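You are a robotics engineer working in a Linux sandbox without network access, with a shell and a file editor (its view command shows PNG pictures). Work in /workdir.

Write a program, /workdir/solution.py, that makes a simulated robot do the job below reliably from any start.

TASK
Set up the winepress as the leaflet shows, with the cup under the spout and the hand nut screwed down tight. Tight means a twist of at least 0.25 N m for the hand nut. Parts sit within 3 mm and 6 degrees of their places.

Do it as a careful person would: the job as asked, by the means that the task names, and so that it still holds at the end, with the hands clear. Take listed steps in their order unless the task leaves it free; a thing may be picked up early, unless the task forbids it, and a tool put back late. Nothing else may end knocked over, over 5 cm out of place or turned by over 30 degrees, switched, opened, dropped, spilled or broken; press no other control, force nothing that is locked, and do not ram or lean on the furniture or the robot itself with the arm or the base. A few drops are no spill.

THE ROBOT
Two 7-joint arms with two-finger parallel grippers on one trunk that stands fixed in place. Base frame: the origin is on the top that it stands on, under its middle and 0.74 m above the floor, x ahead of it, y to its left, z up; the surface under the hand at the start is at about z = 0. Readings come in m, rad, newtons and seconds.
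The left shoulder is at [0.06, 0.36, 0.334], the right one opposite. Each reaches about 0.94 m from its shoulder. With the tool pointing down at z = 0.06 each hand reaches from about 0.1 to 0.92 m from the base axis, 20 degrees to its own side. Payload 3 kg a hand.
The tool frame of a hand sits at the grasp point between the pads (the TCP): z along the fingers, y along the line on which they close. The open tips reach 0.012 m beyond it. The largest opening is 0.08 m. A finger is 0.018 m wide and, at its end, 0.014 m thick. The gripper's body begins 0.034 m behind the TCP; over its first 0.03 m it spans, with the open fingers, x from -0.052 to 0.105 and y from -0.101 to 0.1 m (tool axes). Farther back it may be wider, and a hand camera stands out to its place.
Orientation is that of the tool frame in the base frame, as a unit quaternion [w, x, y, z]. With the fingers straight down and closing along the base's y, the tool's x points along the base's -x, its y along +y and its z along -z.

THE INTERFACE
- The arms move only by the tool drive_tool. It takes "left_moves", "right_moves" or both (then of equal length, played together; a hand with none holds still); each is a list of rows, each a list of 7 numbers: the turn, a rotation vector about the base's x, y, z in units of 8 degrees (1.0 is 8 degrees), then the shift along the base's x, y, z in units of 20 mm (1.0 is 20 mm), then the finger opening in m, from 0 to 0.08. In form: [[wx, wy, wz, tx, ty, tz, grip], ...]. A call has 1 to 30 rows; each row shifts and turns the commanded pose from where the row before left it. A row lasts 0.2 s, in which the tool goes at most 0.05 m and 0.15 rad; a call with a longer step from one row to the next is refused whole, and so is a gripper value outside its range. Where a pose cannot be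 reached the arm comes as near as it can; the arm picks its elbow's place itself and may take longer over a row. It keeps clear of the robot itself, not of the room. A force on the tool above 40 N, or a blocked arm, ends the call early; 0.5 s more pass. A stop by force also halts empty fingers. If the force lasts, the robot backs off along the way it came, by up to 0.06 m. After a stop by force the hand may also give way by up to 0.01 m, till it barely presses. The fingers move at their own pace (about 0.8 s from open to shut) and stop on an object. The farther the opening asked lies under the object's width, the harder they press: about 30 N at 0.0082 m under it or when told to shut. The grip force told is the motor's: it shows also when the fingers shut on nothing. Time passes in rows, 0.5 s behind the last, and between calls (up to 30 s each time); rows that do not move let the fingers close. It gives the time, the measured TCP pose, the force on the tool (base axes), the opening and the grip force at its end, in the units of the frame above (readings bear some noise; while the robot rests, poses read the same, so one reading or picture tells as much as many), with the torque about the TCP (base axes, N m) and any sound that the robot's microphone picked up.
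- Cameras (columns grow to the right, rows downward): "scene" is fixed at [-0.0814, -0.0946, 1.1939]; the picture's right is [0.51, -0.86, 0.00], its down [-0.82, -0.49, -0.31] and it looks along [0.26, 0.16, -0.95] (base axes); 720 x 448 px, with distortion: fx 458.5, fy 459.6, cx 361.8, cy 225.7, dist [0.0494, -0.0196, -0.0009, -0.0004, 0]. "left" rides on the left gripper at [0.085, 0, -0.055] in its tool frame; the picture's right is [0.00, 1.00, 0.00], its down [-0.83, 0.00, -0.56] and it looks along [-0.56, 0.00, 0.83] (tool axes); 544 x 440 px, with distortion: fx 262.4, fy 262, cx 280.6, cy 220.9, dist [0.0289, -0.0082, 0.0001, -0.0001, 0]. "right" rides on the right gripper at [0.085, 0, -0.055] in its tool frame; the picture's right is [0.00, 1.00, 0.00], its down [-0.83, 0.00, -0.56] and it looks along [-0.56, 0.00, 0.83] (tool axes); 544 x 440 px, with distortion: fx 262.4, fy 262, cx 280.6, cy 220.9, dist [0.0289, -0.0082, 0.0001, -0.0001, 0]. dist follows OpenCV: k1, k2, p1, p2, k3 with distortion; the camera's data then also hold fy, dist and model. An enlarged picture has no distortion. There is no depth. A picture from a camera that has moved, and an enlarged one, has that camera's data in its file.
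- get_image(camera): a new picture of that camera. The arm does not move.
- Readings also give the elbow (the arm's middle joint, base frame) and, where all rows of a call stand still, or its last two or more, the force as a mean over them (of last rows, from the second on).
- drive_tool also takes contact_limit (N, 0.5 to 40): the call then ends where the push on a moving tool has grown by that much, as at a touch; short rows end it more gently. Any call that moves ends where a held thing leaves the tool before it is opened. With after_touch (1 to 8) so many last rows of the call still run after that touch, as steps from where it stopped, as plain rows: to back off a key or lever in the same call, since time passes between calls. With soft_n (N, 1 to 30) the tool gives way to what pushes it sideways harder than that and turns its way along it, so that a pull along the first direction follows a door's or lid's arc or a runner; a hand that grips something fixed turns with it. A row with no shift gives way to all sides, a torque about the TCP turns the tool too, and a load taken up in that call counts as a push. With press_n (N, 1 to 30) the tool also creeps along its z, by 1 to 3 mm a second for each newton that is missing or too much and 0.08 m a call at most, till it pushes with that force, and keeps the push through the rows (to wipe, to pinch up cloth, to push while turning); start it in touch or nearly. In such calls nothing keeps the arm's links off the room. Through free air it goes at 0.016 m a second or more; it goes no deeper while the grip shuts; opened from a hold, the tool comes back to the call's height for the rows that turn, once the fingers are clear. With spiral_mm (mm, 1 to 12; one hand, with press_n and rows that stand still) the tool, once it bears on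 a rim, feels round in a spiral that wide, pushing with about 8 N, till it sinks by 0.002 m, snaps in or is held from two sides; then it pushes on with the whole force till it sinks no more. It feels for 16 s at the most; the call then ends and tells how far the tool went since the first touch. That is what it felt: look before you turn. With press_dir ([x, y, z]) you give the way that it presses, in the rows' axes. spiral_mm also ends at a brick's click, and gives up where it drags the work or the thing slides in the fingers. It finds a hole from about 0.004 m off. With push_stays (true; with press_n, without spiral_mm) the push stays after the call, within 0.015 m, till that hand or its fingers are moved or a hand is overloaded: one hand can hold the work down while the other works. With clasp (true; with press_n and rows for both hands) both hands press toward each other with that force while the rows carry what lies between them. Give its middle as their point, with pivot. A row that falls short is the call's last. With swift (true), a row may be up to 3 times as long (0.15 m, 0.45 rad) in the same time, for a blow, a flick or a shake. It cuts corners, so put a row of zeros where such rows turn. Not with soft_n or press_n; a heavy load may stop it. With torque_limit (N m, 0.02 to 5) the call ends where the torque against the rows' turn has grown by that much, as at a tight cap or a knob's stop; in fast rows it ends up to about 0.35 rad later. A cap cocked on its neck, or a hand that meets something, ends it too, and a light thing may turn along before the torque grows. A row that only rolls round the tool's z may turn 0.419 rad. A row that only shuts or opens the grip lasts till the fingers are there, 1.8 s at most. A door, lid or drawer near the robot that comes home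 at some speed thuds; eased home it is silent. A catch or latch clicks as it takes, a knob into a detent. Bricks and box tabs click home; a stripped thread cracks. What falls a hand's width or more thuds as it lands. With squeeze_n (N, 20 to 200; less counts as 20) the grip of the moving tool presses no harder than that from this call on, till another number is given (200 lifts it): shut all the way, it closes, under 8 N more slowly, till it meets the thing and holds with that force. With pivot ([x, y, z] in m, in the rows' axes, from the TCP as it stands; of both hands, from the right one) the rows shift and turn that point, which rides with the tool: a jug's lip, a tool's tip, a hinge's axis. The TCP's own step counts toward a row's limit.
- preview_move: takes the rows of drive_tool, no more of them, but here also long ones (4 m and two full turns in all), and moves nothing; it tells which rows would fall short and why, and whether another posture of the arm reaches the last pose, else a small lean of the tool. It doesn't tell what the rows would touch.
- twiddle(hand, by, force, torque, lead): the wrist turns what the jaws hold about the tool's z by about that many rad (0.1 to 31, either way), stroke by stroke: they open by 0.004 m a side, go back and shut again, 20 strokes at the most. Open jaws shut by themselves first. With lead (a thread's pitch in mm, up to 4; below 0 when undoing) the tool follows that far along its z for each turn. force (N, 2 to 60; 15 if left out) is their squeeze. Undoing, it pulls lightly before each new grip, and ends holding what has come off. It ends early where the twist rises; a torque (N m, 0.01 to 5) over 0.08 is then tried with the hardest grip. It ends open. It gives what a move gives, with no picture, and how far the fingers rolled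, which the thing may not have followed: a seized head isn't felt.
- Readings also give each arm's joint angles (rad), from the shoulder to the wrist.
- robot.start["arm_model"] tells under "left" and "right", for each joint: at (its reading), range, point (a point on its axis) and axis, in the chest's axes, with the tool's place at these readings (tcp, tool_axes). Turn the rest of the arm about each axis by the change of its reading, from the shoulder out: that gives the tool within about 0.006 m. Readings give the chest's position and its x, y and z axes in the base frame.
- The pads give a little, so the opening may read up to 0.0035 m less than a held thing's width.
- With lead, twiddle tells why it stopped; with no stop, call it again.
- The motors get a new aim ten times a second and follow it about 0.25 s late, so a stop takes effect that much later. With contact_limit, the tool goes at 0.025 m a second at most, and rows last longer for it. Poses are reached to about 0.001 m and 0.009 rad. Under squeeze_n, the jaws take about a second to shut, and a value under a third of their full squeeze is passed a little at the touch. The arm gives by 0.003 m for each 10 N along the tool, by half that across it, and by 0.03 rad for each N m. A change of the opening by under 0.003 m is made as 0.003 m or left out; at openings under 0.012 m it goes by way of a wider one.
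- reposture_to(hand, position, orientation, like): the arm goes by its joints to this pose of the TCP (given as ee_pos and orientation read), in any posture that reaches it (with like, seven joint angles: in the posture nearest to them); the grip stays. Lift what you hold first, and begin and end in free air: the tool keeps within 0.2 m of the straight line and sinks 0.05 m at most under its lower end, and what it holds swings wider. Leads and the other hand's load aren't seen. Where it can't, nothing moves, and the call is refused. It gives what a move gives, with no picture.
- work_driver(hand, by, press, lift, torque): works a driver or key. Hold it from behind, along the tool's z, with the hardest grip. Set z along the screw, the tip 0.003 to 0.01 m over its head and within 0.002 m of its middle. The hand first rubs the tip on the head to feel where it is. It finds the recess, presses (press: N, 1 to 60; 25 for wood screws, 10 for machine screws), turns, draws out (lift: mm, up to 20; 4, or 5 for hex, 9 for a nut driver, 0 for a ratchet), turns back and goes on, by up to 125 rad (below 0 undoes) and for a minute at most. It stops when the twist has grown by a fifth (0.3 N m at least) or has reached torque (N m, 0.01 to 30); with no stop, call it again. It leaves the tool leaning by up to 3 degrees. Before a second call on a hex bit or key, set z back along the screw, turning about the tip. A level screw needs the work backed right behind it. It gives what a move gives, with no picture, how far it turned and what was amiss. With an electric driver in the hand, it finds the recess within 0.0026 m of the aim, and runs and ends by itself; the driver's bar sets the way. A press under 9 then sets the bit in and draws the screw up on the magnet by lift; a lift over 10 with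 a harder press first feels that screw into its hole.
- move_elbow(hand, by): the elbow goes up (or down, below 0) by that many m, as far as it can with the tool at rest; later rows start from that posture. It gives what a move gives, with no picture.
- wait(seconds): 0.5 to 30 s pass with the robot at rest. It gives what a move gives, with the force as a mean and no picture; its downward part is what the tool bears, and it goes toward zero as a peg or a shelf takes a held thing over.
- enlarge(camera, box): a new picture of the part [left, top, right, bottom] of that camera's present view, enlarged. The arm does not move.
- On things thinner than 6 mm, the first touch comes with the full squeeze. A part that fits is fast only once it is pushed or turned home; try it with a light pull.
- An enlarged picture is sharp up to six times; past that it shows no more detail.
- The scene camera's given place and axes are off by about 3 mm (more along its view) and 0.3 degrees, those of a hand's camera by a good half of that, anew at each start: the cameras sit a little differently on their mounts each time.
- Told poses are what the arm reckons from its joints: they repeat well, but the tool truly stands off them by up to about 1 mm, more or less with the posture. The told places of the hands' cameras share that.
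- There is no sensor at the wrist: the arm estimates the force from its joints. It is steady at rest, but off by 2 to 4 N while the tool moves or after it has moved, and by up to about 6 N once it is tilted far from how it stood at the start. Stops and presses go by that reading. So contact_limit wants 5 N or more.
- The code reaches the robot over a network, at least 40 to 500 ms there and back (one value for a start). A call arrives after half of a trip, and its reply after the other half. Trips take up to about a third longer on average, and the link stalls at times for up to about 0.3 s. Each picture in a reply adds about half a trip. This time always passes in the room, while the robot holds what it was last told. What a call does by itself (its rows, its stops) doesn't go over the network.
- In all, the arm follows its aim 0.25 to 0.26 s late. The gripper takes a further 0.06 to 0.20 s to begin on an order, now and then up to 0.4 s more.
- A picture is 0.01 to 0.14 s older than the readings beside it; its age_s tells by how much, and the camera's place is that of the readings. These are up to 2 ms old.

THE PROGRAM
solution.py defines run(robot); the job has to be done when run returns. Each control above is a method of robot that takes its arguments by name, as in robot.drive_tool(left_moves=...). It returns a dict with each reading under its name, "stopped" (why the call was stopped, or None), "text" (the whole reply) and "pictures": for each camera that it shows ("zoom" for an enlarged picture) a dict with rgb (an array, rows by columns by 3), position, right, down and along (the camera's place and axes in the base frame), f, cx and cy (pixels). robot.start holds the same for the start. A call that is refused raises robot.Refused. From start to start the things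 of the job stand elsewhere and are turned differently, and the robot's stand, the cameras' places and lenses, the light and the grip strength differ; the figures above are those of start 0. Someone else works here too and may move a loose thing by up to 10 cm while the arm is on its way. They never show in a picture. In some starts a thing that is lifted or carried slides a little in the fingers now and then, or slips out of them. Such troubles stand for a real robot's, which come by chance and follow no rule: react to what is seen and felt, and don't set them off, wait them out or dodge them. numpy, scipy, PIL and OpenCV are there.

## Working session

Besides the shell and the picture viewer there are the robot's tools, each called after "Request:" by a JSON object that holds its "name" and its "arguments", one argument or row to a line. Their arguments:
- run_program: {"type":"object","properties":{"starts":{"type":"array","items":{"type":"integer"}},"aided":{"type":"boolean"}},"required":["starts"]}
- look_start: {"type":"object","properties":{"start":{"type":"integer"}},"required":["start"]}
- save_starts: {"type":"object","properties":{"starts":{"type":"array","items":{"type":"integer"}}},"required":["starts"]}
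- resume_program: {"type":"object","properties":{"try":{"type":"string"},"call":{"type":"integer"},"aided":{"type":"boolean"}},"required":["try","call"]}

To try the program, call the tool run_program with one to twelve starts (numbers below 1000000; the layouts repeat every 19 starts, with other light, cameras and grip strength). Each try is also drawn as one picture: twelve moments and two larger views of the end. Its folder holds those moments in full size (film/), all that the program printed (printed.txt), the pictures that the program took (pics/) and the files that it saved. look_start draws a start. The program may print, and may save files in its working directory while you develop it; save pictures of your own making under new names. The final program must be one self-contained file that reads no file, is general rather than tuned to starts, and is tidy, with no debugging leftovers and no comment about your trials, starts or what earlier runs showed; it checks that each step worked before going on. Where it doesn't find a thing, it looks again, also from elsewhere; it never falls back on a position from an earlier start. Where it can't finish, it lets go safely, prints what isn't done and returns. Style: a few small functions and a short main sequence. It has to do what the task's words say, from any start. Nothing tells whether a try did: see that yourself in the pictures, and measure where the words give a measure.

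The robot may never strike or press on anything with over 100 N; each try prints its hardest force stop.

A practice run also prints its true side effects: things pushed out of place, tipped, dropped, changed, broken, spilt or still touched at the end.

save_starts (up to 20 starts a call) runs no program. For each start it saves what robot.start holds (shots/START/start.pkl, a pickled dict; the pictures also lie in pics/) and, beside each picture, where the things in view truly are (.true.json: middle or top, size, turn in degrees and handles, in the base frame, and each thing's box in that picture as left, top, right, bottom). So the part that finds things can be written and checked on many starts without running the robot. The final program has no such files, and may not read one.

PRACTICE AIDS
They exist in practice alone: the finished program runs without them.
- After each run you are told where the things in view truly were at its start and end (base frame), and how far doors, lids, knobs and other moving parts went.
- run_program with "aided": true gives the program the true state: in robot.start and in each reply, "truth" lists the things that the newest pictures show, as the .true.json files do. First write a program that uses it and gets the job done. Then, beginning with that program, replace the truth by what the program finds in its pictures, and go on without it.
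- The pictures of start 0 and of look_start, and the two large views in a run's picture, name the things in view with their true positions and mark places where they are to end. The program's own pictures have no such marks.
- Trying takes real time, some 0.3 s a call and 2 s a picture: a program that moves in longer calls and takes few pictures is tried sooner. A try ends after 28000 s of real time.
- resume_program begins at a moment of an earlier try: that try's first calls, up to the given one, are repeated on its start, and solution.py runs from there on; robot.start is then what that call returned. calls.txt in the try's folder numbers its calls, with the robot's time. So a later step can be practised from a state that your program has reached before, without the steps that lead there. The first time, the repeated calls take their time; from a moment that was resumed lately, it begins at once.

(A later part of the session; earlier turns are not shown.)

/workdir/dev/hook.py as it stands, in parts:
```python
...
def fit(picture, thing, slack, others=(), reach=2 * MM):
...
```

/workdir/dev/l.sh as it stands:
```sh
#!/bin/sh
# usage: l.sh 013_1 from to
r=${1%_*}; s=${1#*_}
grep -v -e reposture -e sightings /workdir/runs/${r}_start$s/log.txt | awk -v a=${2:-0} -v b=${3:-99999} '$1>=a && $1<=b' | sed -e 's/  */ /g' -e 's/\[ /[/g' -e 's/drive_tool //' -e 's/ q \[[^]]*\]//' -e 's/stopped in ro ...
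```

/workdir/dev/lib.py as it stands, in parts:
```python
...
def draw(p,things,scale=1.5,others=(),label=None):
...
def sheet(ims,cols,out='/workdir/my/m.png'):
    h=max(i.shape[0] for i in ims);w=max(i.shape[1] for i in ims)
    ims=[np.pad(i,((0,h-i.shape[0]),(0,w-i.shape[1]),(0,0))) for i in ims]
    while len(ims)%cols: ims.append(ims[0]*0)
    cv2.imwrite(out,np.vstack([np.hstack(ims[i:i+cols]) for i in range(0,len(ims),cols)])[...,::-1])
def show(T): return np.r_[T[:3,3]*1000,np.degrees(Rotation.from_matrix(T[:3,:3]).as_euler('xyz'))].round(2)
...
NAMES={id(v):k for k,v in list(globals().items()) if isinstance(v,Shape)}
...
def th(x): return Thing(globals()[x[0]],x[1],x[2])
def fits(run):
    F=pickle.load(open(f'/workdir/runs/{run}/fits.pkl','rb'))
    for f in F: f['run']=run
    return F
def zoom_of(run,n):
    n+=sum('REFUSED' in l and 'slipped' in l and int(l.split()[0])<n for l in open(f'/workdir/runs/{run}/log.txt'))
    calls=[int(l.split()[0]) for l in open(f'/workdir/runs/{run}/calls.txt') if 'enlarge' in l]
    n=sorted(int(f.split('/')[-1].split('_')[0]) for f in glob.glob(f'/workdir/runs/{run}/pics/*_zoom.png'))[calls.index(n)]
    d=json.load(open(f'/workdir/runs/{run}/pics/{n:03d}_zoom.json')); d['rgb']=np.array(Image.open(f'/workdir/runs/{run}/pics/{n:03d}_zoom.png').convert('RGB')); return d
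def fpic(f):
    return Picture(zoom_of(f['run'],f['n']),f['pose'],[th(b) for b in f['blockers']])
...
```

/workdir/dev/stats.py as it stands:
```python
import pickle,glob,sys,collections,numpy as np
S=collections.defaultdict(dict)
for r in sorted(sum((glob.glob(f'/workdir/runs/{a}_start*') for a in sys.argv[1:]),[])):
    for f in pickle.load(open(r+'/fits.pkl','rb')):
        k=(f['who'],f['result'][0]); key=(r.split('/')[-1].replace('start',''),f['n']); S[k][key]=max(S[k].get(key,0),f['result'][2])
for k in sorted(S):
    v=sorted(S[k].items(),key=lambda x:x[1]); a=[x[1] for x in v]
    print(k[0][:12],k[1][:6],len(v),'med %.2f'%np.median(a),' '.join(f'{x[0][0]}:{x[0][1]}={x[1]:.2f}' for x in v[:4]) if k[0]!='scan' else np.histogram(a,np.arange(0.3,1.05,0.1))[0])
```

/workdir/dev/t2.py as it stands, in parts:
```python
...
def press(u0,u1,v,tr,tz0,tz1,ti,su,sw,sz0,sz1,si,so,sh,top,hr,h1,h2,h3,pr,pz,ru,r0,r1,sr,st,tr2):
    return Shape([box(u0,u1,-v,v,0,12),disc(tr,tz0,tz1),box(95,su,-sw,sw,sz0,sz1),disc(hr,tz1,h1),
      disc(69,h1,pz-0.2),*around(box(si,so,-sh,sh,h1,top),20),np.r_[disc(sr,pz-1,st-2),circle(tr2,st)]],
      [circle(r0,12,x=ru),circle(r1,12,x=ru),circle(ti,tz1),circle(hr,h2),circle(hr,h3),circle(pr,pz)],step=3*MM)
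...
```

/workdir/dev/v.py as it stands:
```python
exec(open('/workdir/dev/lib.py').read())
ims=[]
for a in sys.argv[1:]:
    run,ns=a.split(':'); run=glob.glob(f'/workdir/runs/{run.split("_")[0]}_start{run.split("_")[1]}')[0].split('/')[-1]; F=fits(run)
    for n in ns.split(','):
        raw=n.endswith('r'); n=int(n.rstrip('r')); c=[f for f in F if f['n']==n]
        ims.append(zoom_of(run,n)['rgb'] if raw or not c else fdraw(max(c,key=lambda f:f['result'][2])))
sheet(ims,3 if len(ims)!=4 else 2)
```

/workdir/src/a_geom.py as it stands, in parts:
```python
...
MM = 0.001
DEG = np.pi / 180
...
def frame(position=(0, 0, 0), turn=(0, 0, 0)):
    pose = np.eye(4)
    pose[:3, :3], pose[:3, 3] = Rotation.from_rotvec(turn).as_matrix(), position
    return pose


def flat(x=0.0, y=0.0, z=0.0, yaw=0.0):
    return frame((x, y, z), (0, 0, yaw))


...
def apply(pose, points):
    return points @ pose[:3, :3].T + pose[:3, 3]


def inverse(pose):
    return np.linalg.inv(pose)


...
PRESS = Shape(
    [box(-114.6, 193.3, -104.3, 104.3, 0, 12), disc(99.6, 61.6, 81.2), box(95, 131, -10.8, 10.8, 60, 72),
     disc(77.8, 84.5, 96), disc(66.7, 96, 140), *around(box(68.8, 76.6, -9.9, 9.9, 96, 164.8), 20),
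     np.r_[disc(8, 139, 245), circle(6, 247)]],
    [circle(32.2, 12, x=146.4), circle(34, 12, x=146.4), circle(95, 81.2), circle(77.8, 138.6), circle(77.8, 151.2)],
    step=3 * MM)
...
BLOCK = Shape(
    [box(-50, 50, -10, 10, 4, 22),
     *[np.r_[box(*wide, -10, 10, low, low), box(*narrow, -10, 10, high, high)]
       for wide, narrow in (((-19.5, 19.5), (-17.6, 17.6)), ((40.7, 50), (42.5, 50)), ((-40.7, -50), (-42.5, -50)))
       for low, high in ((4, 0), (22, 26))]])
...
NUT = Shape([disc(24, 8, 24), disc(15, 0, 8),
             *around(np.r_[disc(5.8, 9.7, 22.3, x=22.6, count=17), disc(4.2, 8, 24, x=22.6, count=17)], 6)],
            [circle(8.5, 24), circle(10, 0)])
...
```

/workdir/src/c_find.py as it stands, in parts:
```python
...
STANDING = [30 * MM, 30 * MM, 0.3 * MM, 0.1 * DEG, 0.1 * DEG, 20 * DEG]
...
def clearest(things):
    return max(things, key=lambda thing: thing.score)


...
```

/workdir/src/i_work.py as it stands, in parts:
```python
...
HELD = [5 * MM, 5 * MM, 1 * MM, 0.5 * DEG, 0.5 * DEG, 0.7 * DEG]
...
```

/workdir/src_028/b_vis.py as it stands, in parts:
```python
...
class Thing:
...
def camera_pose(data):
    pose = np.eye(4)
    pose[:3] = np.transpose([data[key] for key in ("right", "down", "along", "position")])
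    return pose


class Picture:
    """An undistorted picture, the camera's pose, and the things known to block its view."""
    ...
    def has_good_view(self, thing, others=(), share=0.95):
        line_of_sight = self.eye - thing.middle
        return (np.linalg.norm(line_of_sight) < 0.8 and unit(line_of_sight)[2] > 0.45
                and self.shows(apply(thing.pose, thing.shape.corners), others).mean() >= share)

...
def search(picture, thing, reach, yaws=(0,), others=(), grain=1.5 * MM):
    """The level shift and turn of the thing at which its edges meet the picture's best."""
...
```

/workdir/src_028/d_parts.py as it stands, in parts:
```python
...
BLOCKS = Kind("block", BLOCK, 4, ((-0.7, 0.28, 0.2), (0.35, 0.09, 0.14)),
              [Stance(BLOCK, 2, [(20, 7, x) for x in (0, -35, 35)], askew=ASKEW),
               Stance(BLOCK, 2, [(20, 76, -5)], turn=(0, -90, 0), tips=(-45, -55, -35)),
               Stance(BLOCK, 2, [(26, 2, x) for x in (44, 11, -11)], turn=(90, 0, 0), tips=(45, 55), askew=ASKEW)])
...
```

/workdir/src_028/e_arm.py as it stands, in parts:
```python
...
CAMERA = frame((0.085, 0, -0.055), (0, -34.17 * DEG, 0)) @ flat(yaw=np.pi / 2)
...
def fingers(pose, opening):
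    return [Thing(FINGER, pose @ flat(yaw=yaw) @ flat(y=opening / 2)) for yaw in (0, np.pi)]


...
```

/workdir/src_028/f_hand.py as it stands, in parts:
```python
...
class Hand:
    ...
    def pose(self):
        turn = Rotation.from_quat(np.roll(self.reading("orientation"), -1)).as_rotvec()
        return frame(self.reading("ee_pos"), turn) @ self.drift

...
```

```bash
cd /workdir && export OMP_NUM_THREADS=1 OPENBLAS_NUM_THREADS=1; dev/l.sh 029_0 181 196; echo; dev/l.sh 029_3 255 270; echo; dev/l.sh 029_3 349 370; grep enlarge runs/029_start0/calls.txt | awk '$1>=181 && $1<=197 {print $1}' | xargs;  grep enlarge runs/029_start3/calls.txt | awk '$1>=349 && $1<=371 {print $1}' | xargs
```

```text
181 > scan_base_board block
196 fit book BLOCK 0.22 [360.8 -141.5 12. 0. 0. 0.5] moved [-0.3 0.1 -0. ] 
196 fit book BLOCK 0.28 [362.9 -142.4 17. 0. -0. 0.6] moved [2.1 -0.9 4.9] 
196 fit book BLOCK 0.38 [361.1 -137.1 11.6 10.2 -5.9 -1.1] moved [-1. 2.2 -0.7] 
196 fit book BLOCK 0.34 [355.5 -139.6 25. 10.3 16.7 3.1] moved [-2.7 1.8 3. ] 
196 fit book BLOCK 0.37 [355.6 -139.5 24.9 10.6 16.3 3.2] moved [-2.7 1.9 2.8] 
196 fit book BLOCK 0.25 [361.8 -144.1 15.8 -6.3 -0.3 0.8] moved [0.9 -1.1 3.7] 
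196 fit book BLOCK 0.37 [364.7 -138.9 21.7 10.4 -12.8 -2.2] moved [-0.2 2.4 -0.1] 
196 fit book BLOCK 0.35 [364.6 -138.5 19.6 10.2 -8. -1.4] moved [0.8 2.8 -2.1] 
196 fit book BLOCK 0.38 [361.1 -137.1 11.6 10.2 -6. -1.1] moved [-1. 2.2 -0.7] 
196 > recover
196 > fetch washer
196 > pick left 2.00

256 > scan left
258 fit book NUT 0.57 [487.1 -203.3 0. -0. -0. 4.3] moved [1.3 -0.5 0. ] 
258 fit book NUT 0.23 [506.4 -216.6 25.3 90. -0. -123.8] moved [0.7 -2.2 0. ] 
258 fit book NUT 0.25 [493.4 -206.6 24. 180. 0. 4.3] moved [1.3 -0.2 0. ] 
258 fit book NUT 0.92 [478.5 -198.3 11.5 -0. -0. 4.1] moved [-8.6 5. 11.4] 
258 > fetch hand nut
258 > pick left 1.26
260 . l [0. 0. 0.] g74 [478.5 -197.2 98.7 -179.9 0.1 -55.7] w73.8 F [2.1 0.7 2. ] 
262 fit straddle NUT 0.82 [477.1 -196.5 11.8 -0. 0. 124.7] moved [0.4 -0.1 0.4] 
262 fit straddle NUT 0.97 [477.3 -196.9 12.6 -0. 0. 124. ] moved [0.3 -0.4 0.7] 
263 . l [-2.4 1.3 -24.8] g74 [477. -197.4 73.9 -179.9 0.1 -56.3] w73.8 F [0.5 2.6 1.6] 
264 . l [0.3 0.5 -44.4] g74 [477.6 -197.1 30. 180. -0.2 -56. ] w73.8 F [0.3 0.7 1.2] 
265 . l [0. 0. 0.] g0 [477.6 -197.1 30.1 180. -0.2 -56. ] w49.3 F [0.2 0.7 1.2] 
266 . l [-0.3 0.2 59.4] g0 [477.3 -196.8 89.6 -179.8 0.1 -56. ] w49.0 F [0.4 0.6 -0.1] 
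267 fit load NUT 0.29 [-5.3 23. 0.3 -90.1 0. 180. ] moved [-2.9 2.8 0.2] 
267 fit load NUT 0.19 [-4. 21.2 -1.3 -90. -0. -180. ] moved [-1.6 1. 0.7] 
267 fit load NUT 0.21 [-1.5 20.4 1.5 -90. -0. 179.9] moved [0.1 0.2 -0.5] 
267 fit load NUT 0.36 [-5. 30.3 -0.2 -90. 0. -165.6] moved [-3.7 1.9 -0.2] 
267 fit load NUT 0.27 [-3.3 25.2 -0.1 -90. -0. 170.9] moved [0.1 -0.6 -0.1] 
267 fit load NUT 0.27 [5. 14.8 -0.1 -90.2 0. 153.6] moved [0.4 -0.4 -0.1] 
267 ! load the hand nut does not show in the hand
267 ! pick the hand nut does not show in the hand
267 ! fetch the hand nut does not show in the hand
267 > recover
268 fit load NUT 0.30 [-5.4 23.2 0.2 -90. -0. 179.8] moved [-3. 3. 0.2] 
268 fit load NUT 0.21 [-4. 21.4 -1.5 -89.9 -0. 179.9] moved [-1.6 1.2 0.5] 
268 fit load NUT 0.23 [1.5 16.5 2.3 -90. -0. -180. ] moved [-0. 0.3 0.3] 
268 fit load NUT 0.35 [-3.8 29.9 -0. -90. 0. -166.8] moved [-2.7 1.3 -0. ] 
268 fit load NUT 0.28 [-3.4 25.2 -0.1 -90. -0.1 171. ] moved [-0. -0.5 -0.1] 
268 fit load NUT 0.28 [5.1 14.7 -0. -90.2 0. 153.6] moved [0.5 -0.5 -0.1] 
268 ! load the hand nut does not show in the hand
268 > set_down left
270 ! set_down the hand nut slipped in the left hand and fell

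349 > scan_base_board hand nut
355 fit book NUT 0.00 [392.8 -197.6 12. -0. -0. 12.4] moved [0. 0. 0.] 
355 fit book NUT 0.33 [401.7 -197.9 36. 180. 0. -5.2] moved [-0.2 1.5 -0. ] 
355 fit book NUT 0.00 [392.8 -197.6 12. -0. -0. 12.4] moved [0. 0. 0.] 
355 fit book NUT 0.46 [401.6 -197.2 41.4 180. -0. 1.9] moved [-0.1 0.7 5.4] 
355 fit book NUT 0.00 [392.8 -197.6 12. -0. -0. 12.4] moved [0. 0. 0.] 
355 fit book NUT 0.41 [401.1 -197.4 40.9 -179.8 -2. 0.3] moved [-0.2 0.6 4.9] 
355 fit book NUT 0.00 [389.5 -195.7 12.6 12.4 13.2 13.8] moved [0. 0. 0.] 
355 fit book NUT 0.41 [410.1 -204.6 33.6 -156. 30.6 12.3] moved [1.6 -3.1 -1.8] 
355 fit book NUT 0.00 [389.5 -199.4 12.6 -5.6 17.1 11.5] moved [0. 0. 0.] 
355 fit book NUT 0.49 [406.1 -194.3 38.9 162. 24.5 -4.7] moved [-1. 0.3 2.5] 
355 fit book NUT 0.00 [392.8 -201.3 12.6 -17.6 3.8 11.8] moved [0. 0. 0.] 
355 fit book NUT 0.38 [401.7 -195.6 34.3 165.6 5.5 4.9] moved [-1.2 -0.8 -3.3] 
355 fit book NUT 0.00 [396. -199.4 12.6 -12.4 -13.2 13.8] moved [0. 0. 0.] 
355 fit book NUT 0.34 [399.9 -193.1 29.6 168.5 -14.6 -4.8] moved [0.6 2.2 -7.8] 
355 fit book NUT 0.00 [396. -195.7 12.6 5.6 -17.1 11.5] moved [0. 0. 0.] 
355 fit book NUT 0.33 [398.8 -201.1 30.6 -160.1 -15.7 -10.2] moved [0.5 0.2 -6.3] 
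355 fit book NUT 0.00 [392.8 -193.9 12.6 17.6 -3.8 11.8] moved [0. 0. 0.] 
355 fit book NUT 0.44 [401.4 -202.4 40.7 -161.8 2. 0.3] moved [-1.1 -0.7 3.3] 
361 fit book NUT 0.37 [391.1 -199.9 12. -0. -0. 45. ] moved [-0.2 0.6 0. ] 
361 fit book NUT 0.45 [393.8 -202.4 36. -180. -0. 40.6] moved [0.3 -0.2 0. ] 
361 fit book NUT 0.40 [389.7 -198.6 10.3 -0. -0. 50.1] moved [-1.4 1.3 -1.7] 
361 fit book NUT 0.51 [392.9 -201.2 34.3 -180. -0. 46.8] moved [-0.9 1.2 -1.7] 
361 fit book NUT 0.38 [389.6 -197.9 11.5 1.5 -1.5 48.7] moved [-1.5 1.6 -0.5] 
361 fit book NUT 0.38 [395. -203.3 33.4 -168.5 -0.5 46.5] moved [-0.4 0.8 -2.4] 
361 fit book NUT 0.60 [388.4 -199.9 14.2 18.9 8.5 52.9] moved [1.4 -1. 1.4] 
361 fit book NUT 0.37 [396.3 -203.5 37.6 -145.1 3.7 49.3] moved [-2.3 2.7 1.3] 
361 fit book NUT 0.31 [380.8 -205.7 18.6 12. 36.6 49.5] moved [-3.8 -2.1 4.1] 
361 fit book NUT 0.40 [393.7 -196.7 44.4 -178.3 25.6 51.2] moved [-2.9 1.7 7. ] 
361 fit book NUT 0.46 [393.4 -208.7 11.2 -18.9 17.3 37.5] moved [2.6 -3.6 -1.9] 
361 fit book NUT 0.38 [393.5 -199.7 39.8 173.2 13.5 44.5] moved [-0.5 -0.4 1.7] 
361 fit book NUT 0.48 [393.3 -204.1 14.2 -21. -6.3 38.1] moved [-1.4 -1.6 1.4] 
361 fit book NUT 0.55 [391.8 -201.1 32.3 157. -5.3 41. ] moved [2.6 -1.7 -5.2] 
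361 fit book NUT 0.45 [396.4 -194.7 15.6 -2.5 -36.5 45. ] moved [-0.1 0.5 1.3] 
361 fit book NUT 0.48 [391.3 -204.6 40.9 178.7 -14.4 41.6] moved [0.7 -0.5 2.8] 
361 fit book NUT 0.38 [392.8 -193.6 13.5 15.4 -27.2 47.4] moved [0.5 0.2 -0.2] 
361 fit book NUT 0.44 [394.1 -204.1 32.7 -166.6 -2.8 38.9] moved [-0.2 0.7 -5.5] 
365 fit book NUT 0.35 [395.9 -186.1 12. -0. 0. 56.4] moved [0.2 0.1 0. ] 
365 fit book NUT 0.47 [396.5 -189. 36. 180. -0. 34.3] moved [-0.3 -0.6 -0. ] 
365 fit book NUT 0.34 [395.3 -187.4 4.5 -0. -0. 54.4] moved [-0.5 -1.3 -7.5] 
365 fit book NUT 0.47 [396.5 -189. 35.6 180. -0. 34.3] moved [-0. -0. -0.3] 
365 fit book NUT 0.46 [394.6 -190.2 9.8 -2.8 7.1 58.7] moved [-1. -2.5 -2.3] 
365 fit book NUT 0.43 [396.6 -188.5 39.4 179.4 -1.1 33.2] moved [0.4 0.5 3.5] 
365 fit book NUT 0.44 [393.8 -189.5 7.2 2.8 8.1 50. ] moved [-0.6 -2.5 -4.9] 
365 fit book NUT 0.47 [400.7 -188.2 36.2 -169.5 14.3 46.2] moved [0.4 -0.7 -1.9] 
365 fit book NUT 0.34 [394.3 -186.5 16.7 6.7 8.8 60.9] moved [0.5 0.5 4.5] 
365 fit book NUT 0.31 [399.6 -184. 37.9 178.8 20.7 43.2] moved [-0. 0.9 0. ] 
365 fit book NUT 0.35 [399. -187.1 12. -10.5 8.5 59.3] moved [2.1 1.6 -0.3] 
365 fit book NUT 0.31 [395.6 -181.6 41.8 156.9 7.5 36.3] moved [0.5 1.8 4.2] 
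365 fit book NUT 0.38 [398. -192.3 5.9 -19.9 4.8 61.8] moved [-1.1 -3.4 -6.8] 
365 fit book NUT 0.32 [392.8 -185.7 35.4 161. -4.2 37.6] moved [-0.9 -0.2 -2.6] 
365 fit book NUT 0.33 [399. -184.9 6. -11.9 -16.1 61.7] moved [-0.6 -0.6 -6.7] 
365 fit book NUT 0.38 [393.6 -191.7 36.8 -176.5 -19. 35. ] moved [-0.3 -0.9 -1.1] 
365 fit book NUT 0.40 [392.8 -185. 8.8 16.1 -12.4 59.5] moved [-1.5 -2.7 -3.9] 
365 fit book NUT 0.49 [396.9 -188.2 42.9 -179.9 -2.3 32.4] moved [0.6 0.1 4.3] 
370 fit book NUT 0.22 [400.2 -204. 12. -0. -0. 4.8] moved [0.9 -0.1 -0. ] 
370 fit book NUT 0.34 [394.6 -204.8 36. 180. -0. 66.9] moved [-1.3 -0.3 0. ] 
370 fit book NUT 0.30 [398.2 -204.8 9. -0. -0. 7.6] moved [-2. -0.8 -3. ] 
370 fit book NUT 0.38 [394.3 -204.3 34.4 180. -0. 64.1] moved [-0.3 0.6 -1.6] 
370 fit book NUT 0.35 [397.9 -202.8 8.8 5.5 -1.6 9. ] moved [-2.5 -0. -3.2] 
370 fit book NUT 0.38 [393.9 -204.3 34.5 178.5 -1.9 67.4] moved [-0.3 0.8 -1.4] 
370 fit book NUT 0.40 [394.1 -204.2 9.1 7.9 16.1 12.1] moved [-2.6 -1.2 -3.5] 
370 fit book NUT 0.42 [397.3 -212.3 44.4 -159.4 -8.9 61.7] moved [-0.1 -3.1 7.2] 
370 fit book NUT 0.47 [393.6 -206.4 10.7 -13.3 24.7 7.3] moved [-2.2 0.9 -2.6] 
370 fit book NUT 0.30 [397.5 -205.1 36.6 -167.1 10.7 63.4] moved [-0.4 -0.2 -1. ] 
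370 fit book NUT 0.42 [399.7 -208.8 13.1 -22.7 4.4 10.9] moved [-0.5 -0.2 0.1] 
370 fit book NUT 0.27 [393.8 -204.9 38.4 176.7 7.6 70.1] moved [-0.6 -0.9 0.4] 
370 fit book NUT 0.41 [403.1 -209.4 8.4 -19.7 -13.5 14.1] moved [-0.6 -2.2 -4.5] 
370 fit book NUT 0.38 [393.3 -206.2 39.9 169.5 0.6 71.5] moved [0.9 -1.3 2. ] 
370 fit book NUT 0.39 [402.8 -203.3 16.4 8.7 -19.7 9.9] moved [-1.1 -1.8 3.6] 
370 fit book NUT 0.35 [390.3 -211.3 38.4 171.5 -26.2 70. ] moved [-0.7 -1.3 1.7] 
370 fit book NUT 0.42 [396.6 -198. 13.4 27. -0.9 15.3] moved [-2.3 0.6 0.1] 
370 fit book NUT 0.31 [396.2 -212. 37.9 -163.7 -20.4 63.2] moved [0.5 -1.2 1. ] 
370 > recover
370 > fetch pressure plate
370 > pick right 2.00
181 185 188 191 195 196
349 354 355 360 361 364 365 369 370
```

```bash
cd /workdir && export OMP_NUM_THREADS=1 OPENBLAS_NUM_THREADS=1; python dev/v.py 029_0:185r,188r,191r,195r 029_3:262,267,354r,360r,364r
```

```text
(no output)
```

View /workdir/my/m.png

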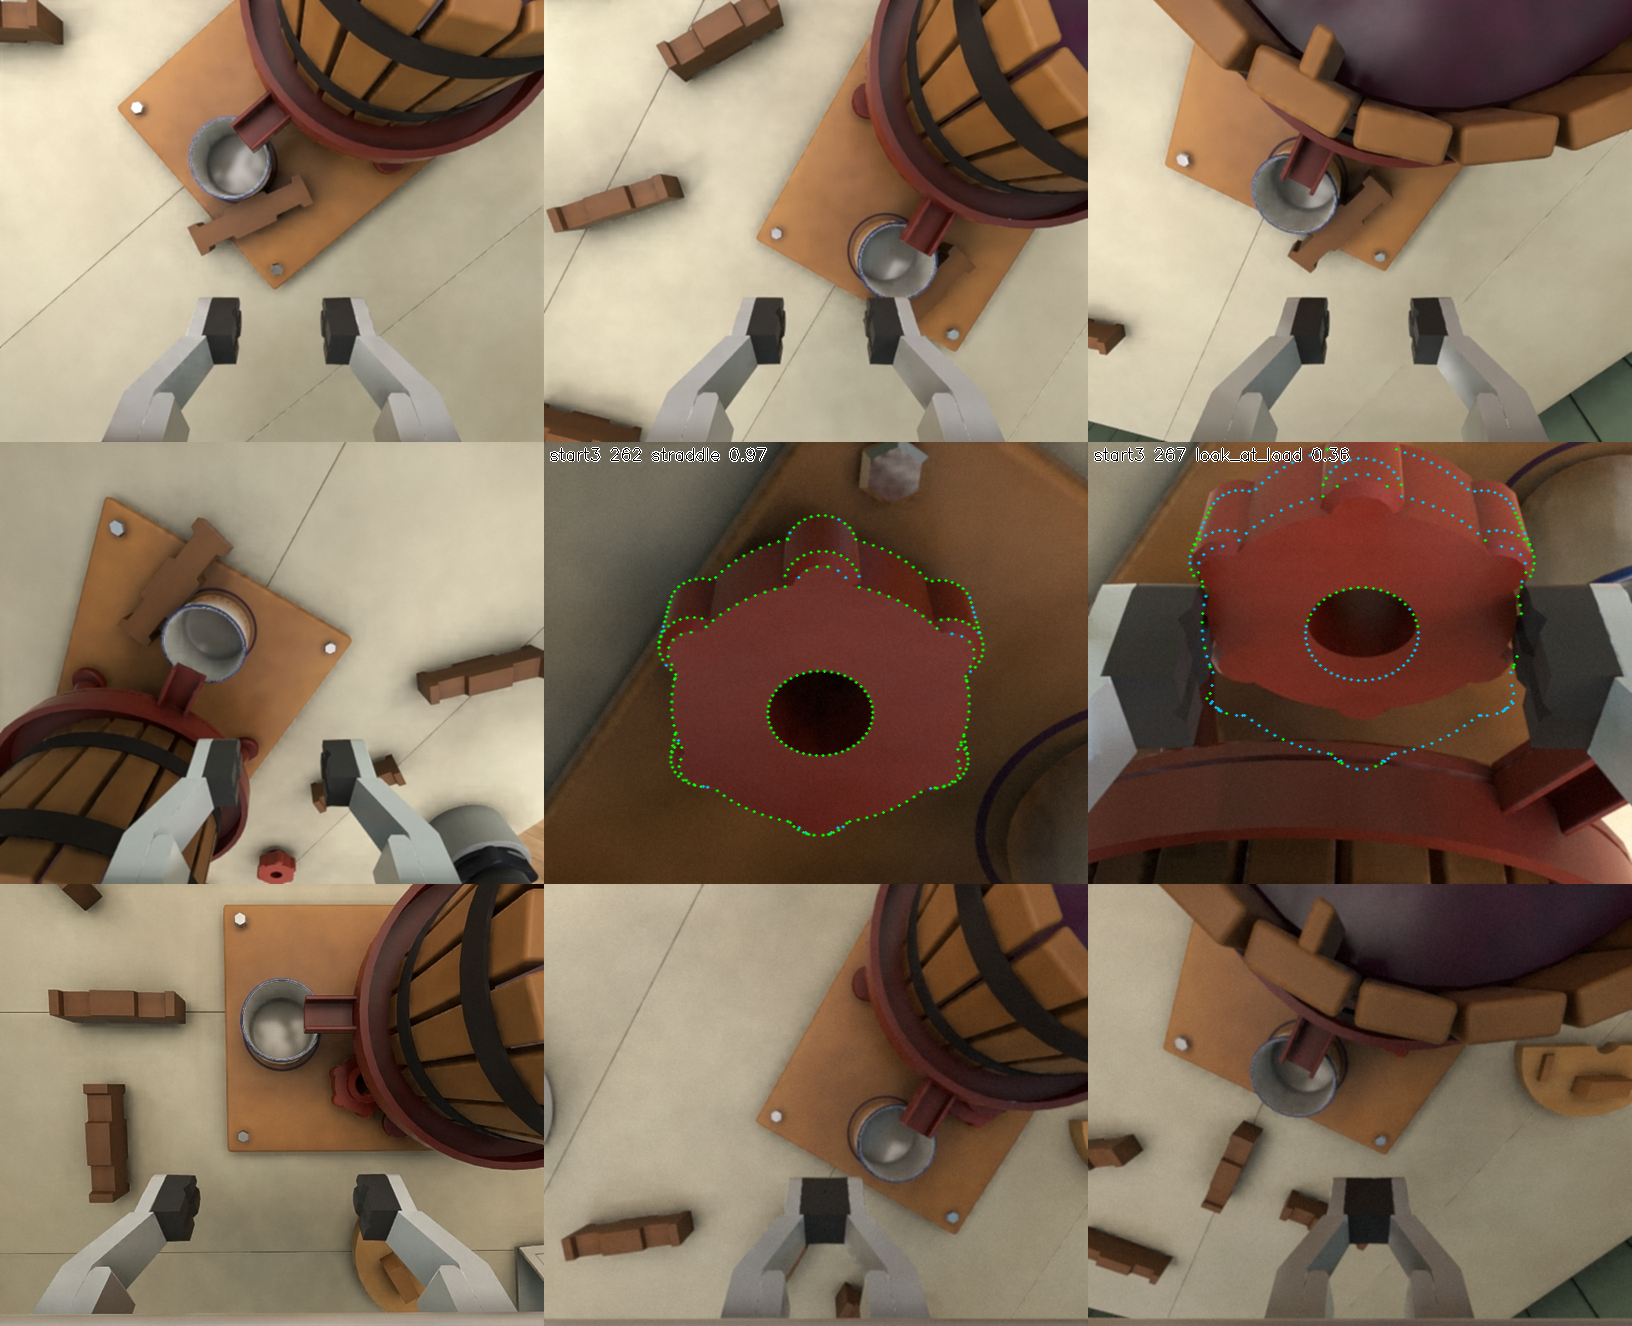

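```bash
cd /workdir && export OMP_NUM_THREADS=1 OPENBLAS_NUM_THREADS=1; cat > dev/t47.py <<'EOF'
exec(open('/workdir/dev/lib.py').read())
F=fits('029_start3'); f=[f for f in F if f['n']==267][0]
p=fpic(f); t=th(f['thing']); others=[th(o) for o in f['others']]
before=t.pose.copy(); print(show(before))
before=flat(-2.4*MM,20.2*MM,0)@frame(turn=Rotation.from_matrix(t.pose[:3,:3]).as_rotvec())
R=[]
for sw in range(-60,61,3):
    s=search(p,Thing(NUT,flat(yaw=sw*DEG)@before),0.02,others=others,grain=1.5*MM)
    r=fit(p,s,HELD[:5]+[3*DEG],others); R.append(r)
    print(sw,'%.2f'%s.score,show(s.pose),'%.2f'%r.score,show(r.pose), (r.middle*1000).round(1))
ims=[draw(p,[clearest(R)],1.5,others)]
sheet(ims,1)
EOF
python dev/t47.py
```

```text
[ -2.4  20.2   0.  -90.    0.  180. ]
-60 0.28 [ -1.71  12.18   0.   -90.     0.   120.  ] 0.16 [  0.46  10.94   0.03 -90.07  -0.06 119.53] [-10.   5.   0.]
-57 0.26 [  0.63  10.01   0.   -90.     0.   123.  ] 0.18 [  0.9   10.43  -0.16 -89.98   0.03 123.26] [-9.1  3.8 -0.2]
-54 0.27 [ -3.07  16.81   0.   -90.     0.   126.  ] 0.14 [ -2.26  15.84  -0.54 -89.96  -0.01 127.23] [-11.8   8.6  -0.5]
-51 0.29 [ -5.31  17.58   0.   -90.     0.   129.  ] 0.14 [ -3.47  16.24  -0.42 -89.97   0.01 129.44] [-12.7   8.6  -0.4]
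-48 0.30 [ -4.59  16.8    0.   -90.     0.   132.  ] 0.15 [ -2.05  15.52  -0.3  -89.93   0.03 131.32] [-11.1   7.6  -0.3]
-45 0.27 [  2.09  12.98   0.   -90.     0.   135.  ] 0.18 [  2.39  12.72  -0.03 -89.96   0.01 133.83] [-6.3  4.4 -0. ]
-42 0.30 [ 22.23   9.12   0.   -90.     0.   138.  ] 0.34 [ 22.17   8.75  -0.19 -90.17  -0.   139.33] [14.3 -0.4 -0.2]
-39 0.33 [ 22.85   8.21   0.   -90.     0.   141.  ] 0.22 [ 24.48   8.12  -0.21 -90.1   -0.01 140.29] [16.8 -1.1 -0.2]
-36 0.36 [ -9.57  23.75   0.   -90.     0.   144.  ] 0.20 [-10.43  24.21   0.1  -90.02  -0.01 143.62] [-17.5  14.6   0.1]
-33 0.34 [-10.51  22.75   0.   -90.     0.   147.  ] 0.24 [-12.08  24.16   0.64 -90.02   0.03 146.27] [-18.7  14.2   0.6]
-30 0.37 [ 14.02   9.69   0.   -90.     0.   150.  ] 0.24 [ 14.75   9.16  -0.15 -90.    -0.01 149.95] [ 8.7 -1.2 -0.1]
-27 0.37 [  5.53  14.59   0.   -90.     0.   153.  ] 0.27 [  5.09  14.76  -0.04 -90.18   0.03 153.6 ] [-0.2  4.  -0.1]
-24 0.35 [ 10.52   1.43   0.   -90.     0.   156.  ] 0.20 [  9.82   2.21   0.15 -90.1    0.01 156.1 ] [ 5.  -8.8  0.1]
-21 0.32 [  6.5    3.22   0.   -90.     0.   159.  ] 0.31 [  7.03   2.94   0.06 -90.06   0.01 158.8 ] [ 2.7 -8.3  0. ]
-18 0.32 [ -3.54  31.95   0.   -90.     0.   162.  ] 0.24 [ -1.69  31.68  -0.16 -90.07  -0.04 161.13] [-5.6 20.3 -0.2]
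-15 0.33 [  5.91  33.63   0.   -90.     0.   165.  ] 0.35 [  3.64  36.3   -0.02 -89.97  -0.01 166.33] [ 0.8 24.6 -0. ]
-12 0.38 [  4.85  33.76   0.   -90.     0.   168.  ] 0.44 [  2.62  35.21  -0.25 -90.01  -0.04 170.93] [ 0.7 23.4 -0.3]
-9 0.40 [  3.79  33.83   0.   -90.     0.   171.  ] 0.93 [  0.1   33.98  -0.27 -90.02  -0.08 178.93] [-0.1 22.  -0.3]
-6 0.48 [  2.72  32.34   0.   -90.     0.   174.  ] 0.93 [  0.08  33.99  -0.26 -90.03  -0.08 178.97] [-0.1 22.  -0.3]
-3 0.52 [  1.66  33.8    0.   -90.     0.   177.  ] 0.93 [  0.06  34.    -0.26 -90.03  -0.07 179.  ] [-0.1 22.  -0.3]
0 0.53 [  -0.9   33.7    0.   -90.     0.  -180. ] 0.94 [  0.03  34.01  -0.26 -90.04  -0.07 179.04] [-0.2 22.  -0.3]
3 0.48 [  -1.95   35.05    0.    -90.      0.   -177.  ] 0.94 [ -0.    34.03  -0.26 -90.04  -0.06 179.07] [-0.2 22.  -0.3]
6 0.44 [  -7.5    37.84    0.    -90.      0.   -174.  ] 0.92 [ -0.05  34.05  -0.26 -90.05  -0.06 179.13] [-0.2 22.1 -0.3]
9 0.41 [  -7.03   37.58    0.    -90.      0.   -171.  ] 0.36 [  -3.03   34.56   -0.27  -90.02   -0.02 -172.32] [-1.4 22.7 -0.3]
12 0.35 [  -9.55   38.76    0.    -90.      0.   -168.  ] 0.29 [  -4.49   34.55   -0.26  -90.01   -0.02 -167.94] [-2.  22.8 -0.3]
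15 0.35 [  -3.05   29.39    0.    -90.      0.   -165.  ] 0.36 [  -4.95   30.42   -0.23  -90.01   -0.   -165.83] [-2.  18.8 -0.2]
18 0.32 [  -4.02   28.97    0.    -90.      0.   -162.  ] 0.31 [  -5.95   29.55   -0.26  -90.03    0.02 -162.59] [-2.4 18.1 -0.3]
21 0.30 [  -4.98   30.      0.    -90.      0.   -159.  ] 0.31 [  -4.86   31.49   -0.38  -90.02   -0.04 -158.43] [-0.5 20.3 -0.4]
24 0.28 [  -5.91   30.98    0.    -90.      0.   -156.  ] 0.28 [  -5.58   31.76   -0.38  -89.98   -0.06 -156.36] [-0.8 20.8 -0.4]
27 0.28 [  -5.31   28.91    0.    -90.      0.   -153.  ] 0.25 [  -5.43   30.94   -0.02  -89.95    0.02 -154.08] [-0.2 20.1 -0. ]
30 0.30 [  -7.68   23.79    0.    -90.      0.   -150.  ] 0.29 [  -6.11   22.56   -0.32  -90.     -0.07 -150.2 ] [-0.1 12.1 -0.3]
33 0.31 [  -8.51   23.13    0.    -90.      0.   -147.  ] 0.24 [  -7.89   22.4    -0.24  -90.04    0.07 -147.05] [-1.4 12.3 -0.2]
36 0.31 [  -6.31   26.93    0.    -90.      0.   -144.  ] 0.36 [  -7.03   27.42   -0.4   -90.      0.03 -142.95] [ 0.2 17.8 -0.4]
39 0.29 [  -7.08   26.19    0.    -90.      0.   -141.  ] 0.36 [  -7.19   26.96   -0.17  -89.98    0.03 -141.41] [ 0.3 17.6 -0.2]
42 0.37 [  -7.8    25.41    0.    -90.      0.   -138.  ] 0.34 [  -7.97   26.64   -0.24  -90.01   -0.1  -139.11] [-0.1 17.6 -0.2]
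45 0.31 [  -8.48   24.59    0.    -90.      0.   -135.  ] 0.28 [  -9.05   24.87   -0.01  -90.      0.03 -133.9 ] [-0.4 16.6 -0. ]
48 0.32 [ -21.12   23.73    0.    -90.      0.   -132.  ] 0.16 [ -19.94   23.63    0.49  -89.97    0.04 -131.9 ] [-11.   15.6   0.5]
51 0.34 [ -21.71   22.85    0.    -90.      0.   -129.  ] 0.21 [ -19.64   22.08    0.33  -89.99    0.04 -129.39] [-10.4  14.5   0.3]
54 0.34 [ -23.75   23.43    0.    -90.      0.   -126.  ] 0.19 [ -23.78   23.42   -0.13  -90.01    0.01 -125.71] [-14.   16.4  -0.1]
57 0.36 [ -24.25   22.49    0.    -90.      0.   -123.  ] 0.19 [ -24.28   22.65   -0.09  -90.     -0.03 -123.32] [-14.3  16.1  -0.1]
60 0.36 [ -24.69   21.52    0.    -90.      0.   -120.  ] 0.25 [ -24.53   21.38    0.03  -89.99   -0.01 -120.13] [-14.1  15.4   0. ]
```

```bash
cd /workdir && export OMP_NUM_THREADS=1 OPENBLAS_NUM_THREADS=1; cat > dev/t48.py <<'EOF'
exec(open('/workdir/dev/lib.py').read())
F=fits('029_start0'); f=[f for f in F if f['n']==196][0]
others=[th(o) for o in f['others']]; press=[o for o in others if o.shape is PRESS][0]
print([NAMES[id(o.shape)] for o in others])
mount=inverse(camera_pose(zoom_of('029_start0',196)))@f['pose']
true=Thing(BLOCK,flat(0.434,-0.115,0.012,75*DEG)@BLOCKS.stances[2].pose)
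for n,side in ((185,0.06),(188,-0.06),(191,0.06),(195,-0.06)):
    d=zoom_of('029_start0',n); p=Picture(d,camera_pose(d)@mount,fingers(camera_pose(d)@inverse(CAMERA),0.05))
    spot=apply(press.pose,np.array([0.15,side,0.012]))
    print(n,'true: search %.2f'%search(p,true,3*MM,[0],others,2.5*MM).score,'fit %.2f'%fit(p,true,STANDING,others,3*MM).score)
    for st in BLOCKS.stances:
        g=Thing(BLOCK,flat(*spot)@st.pose); t0=time.time()
        s=search(p,g,0.065,st.yaws,others,2.5*MM); r=fit(p,s,STANDING,others,3*MM)
        print('  ',p.has_good_view(g,others,0.5),'%.2f'%s.score,(s.middle*1000).round(),'%.2f'%r.score,'%.1fs'%(time.time()-t0))
EOF
python dev/t48.py
```

```text
['POLE', 'ARM_BASE', 'ARM_BASE', 'PRESS', 'LEAFLET_BULK', 'PLATE', 'NUT', 'HALF_BOARD', 'HALF_BOARD', 'BLOCK', 'BLOCK', 'WASHER', 'BLOCK', 'CUP']
185 true: search 0.62 fit 0.92
   True 0.38 [415. -82.  25.] 0.38 1.2s
   True 0.57 [ 440. -107.   62.] 0.24 1.3s
   False 0.46 [ 438. -115.   22.] 0.93 1.2s
188 true: search 0.32 fit 0.53
   True 0.35 [ 383. -145.   25.] 0.19 1.1s
   True 0.49 [380. -92.  62.] 0.26 1.4s
   False 0.39 [303. -82.  22.] 0.22 1.2s
191 true: search 0.58 fit 0.77
   True 0.41 [428. -65.  25.] 0.16 1.2s
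   True 0.47 [398. -77.  62.] 0.37 1.2s
   False 0.47 [ 433. -115.   22.] 0.77 1.3s
195 true: search 0.45 fit 0.69
   True 0.38 [ 360. -142.   25.] 0.46 1.4s
   True 0.39 [280. -82.  62.] 0.24 1.5s
   False 0.37 [ 358. -142.   22.] 0.37 1.5s
```

```bash
cd /workdir && export OMP_NUM_THREADS=1 OPENBLAS_NUM_THREADS=1; cat > dev/t49.py <<'EOF'
import glob,re,sys,numpy as np
for r in sorted(sum((glob.glob(f'/workdir/runs/{a}_start*') for a in sys.argv[1:]),[])):
    L=open(r+'/log.txt').read().split('\n'); ev=[]; cur=None; best=None
    for l in L:
        w=l.split()
        if len(w)<3: continue
        if w[2]=='fit' and w[3]=='look_at_load':
            m=np.array(re.search(r'moved \[([^]]*)\]',l).group(1).split(),float); cur=w[4]
        if w[2]=='>' and w[3]=='pick': last=None; picked=int(w[0])
        if w[2]=='load':
            p=np.array(re.search(r'\[([^]]*)\]',l).group(1).split(),float)
            if last is not None and np.linalg.norm((p-last)[:3])>2.5: ev.append(f'{w[0]}:{cur[:4]} slid {np.linalg.norm((p-last)[:3]):.0f}')
            last=p
        if w[2]=='SLIP': ev.append(f'{w[0]}:FELL({int(w[0])-picked}) {l.split("] the ")[-1][:6]} z{re.search(r"\[([^]]*)\]",l).group(1).split()[2]}')
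        if 'does not show in the hand' in l and 'look_at_load' in l: ev.append(f'{w[0]}:NOSHOW')
    print(r.split('/')[-1],ev)
EOF
python dev/t49.py 022 023 028 029; python dev/stats.py 022 028 | grep look_at_load
```

```text
022_start100 ['102:FELL(11) half b z61.4', '116:FELL(9) half b z90.', '348:NUT slid 10']
022_start101 ['101:HALF slid 3', '177:FELL(15) block  z245.']
022_start102 []
022_start103 ['100:HALF slid 4', '202:BLOC slid 4']
022_start104 []
022_start105 []
022_start106 ['93:HALF slid 3', '284:FELL(12) washer z80.7']
022_start107 []
022_start108 []
022_start109 []
022_start110 []
022_start111 []
023_start101 []
028_start112 []
028_start113 ['120:FELL(9) half b z58.7', '142:HALF slid 7']
028_start114 ['112:FELL(12) half b z155.4']
028_start115 []
028_start116 ['163:BLOC slid 3', '187:BLOC slid 4', '260:FELL(9) pressu z78.8']
028_start117 ['68:FELL(11) cup sl z87.2', '486:FELL(15) hand n z129.3']
028_start118 ['143:HALF slid 3', '170:FELL(14) block  z177.3']
028_start119 ['107:HALF slid 3', '195:BLOC slid 3']
028_start120 []
028_start121 ['320:FELL(14) washer z259.5', '336:FELL(12) washer z51.6', '382:FELL(12) hand n z126.5']
028_start122 []
028_start123 ['182:FELL(14) block  z112.4']
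029_start0 []
029_start1 ['114:FELL(14) block  z115.3', '127:FELL(13) washer z231.4']
029_start2 []
029_start3 ['219:FELL(12) washer z137.7', '267:NOSHOW', '268:NOSHOW', '270:FELL(12) hand n z201.8', '406:FELL(12) pressu z82.4']
look_at_load BLOCK 398 med 0.89 022_104:224=0.72 028_120:185=0.77 028_120:188=0.77 022_104:227=0.77
look_at_load CUP 123 med 1.00 022_100:78=0.82 022_100:74=0.86 022_100:84=0.87 028_119:77=0.87
look_at_load HALF_B 273 med 0.91 028_117:148=0.75 022_107:118=0.78 022_101:129=0.79 022_101:126=0.80
look_at_load NUT 104 med 0.95 028_122:331=0.90 022_103:353=0.91 028_122:333=0.91 028_121:396=0.92
look_at_load PLATE 89 med 0.90 028_118:359=0.82 022_104:267=0.82 022_102:280=0.82 028_120:325=0.83
look_at_load WASHER 91 med 0.99 022_110:274=0.94 028_112:285=0.95 022_102:312=0.95 028_123:343=0.95
```

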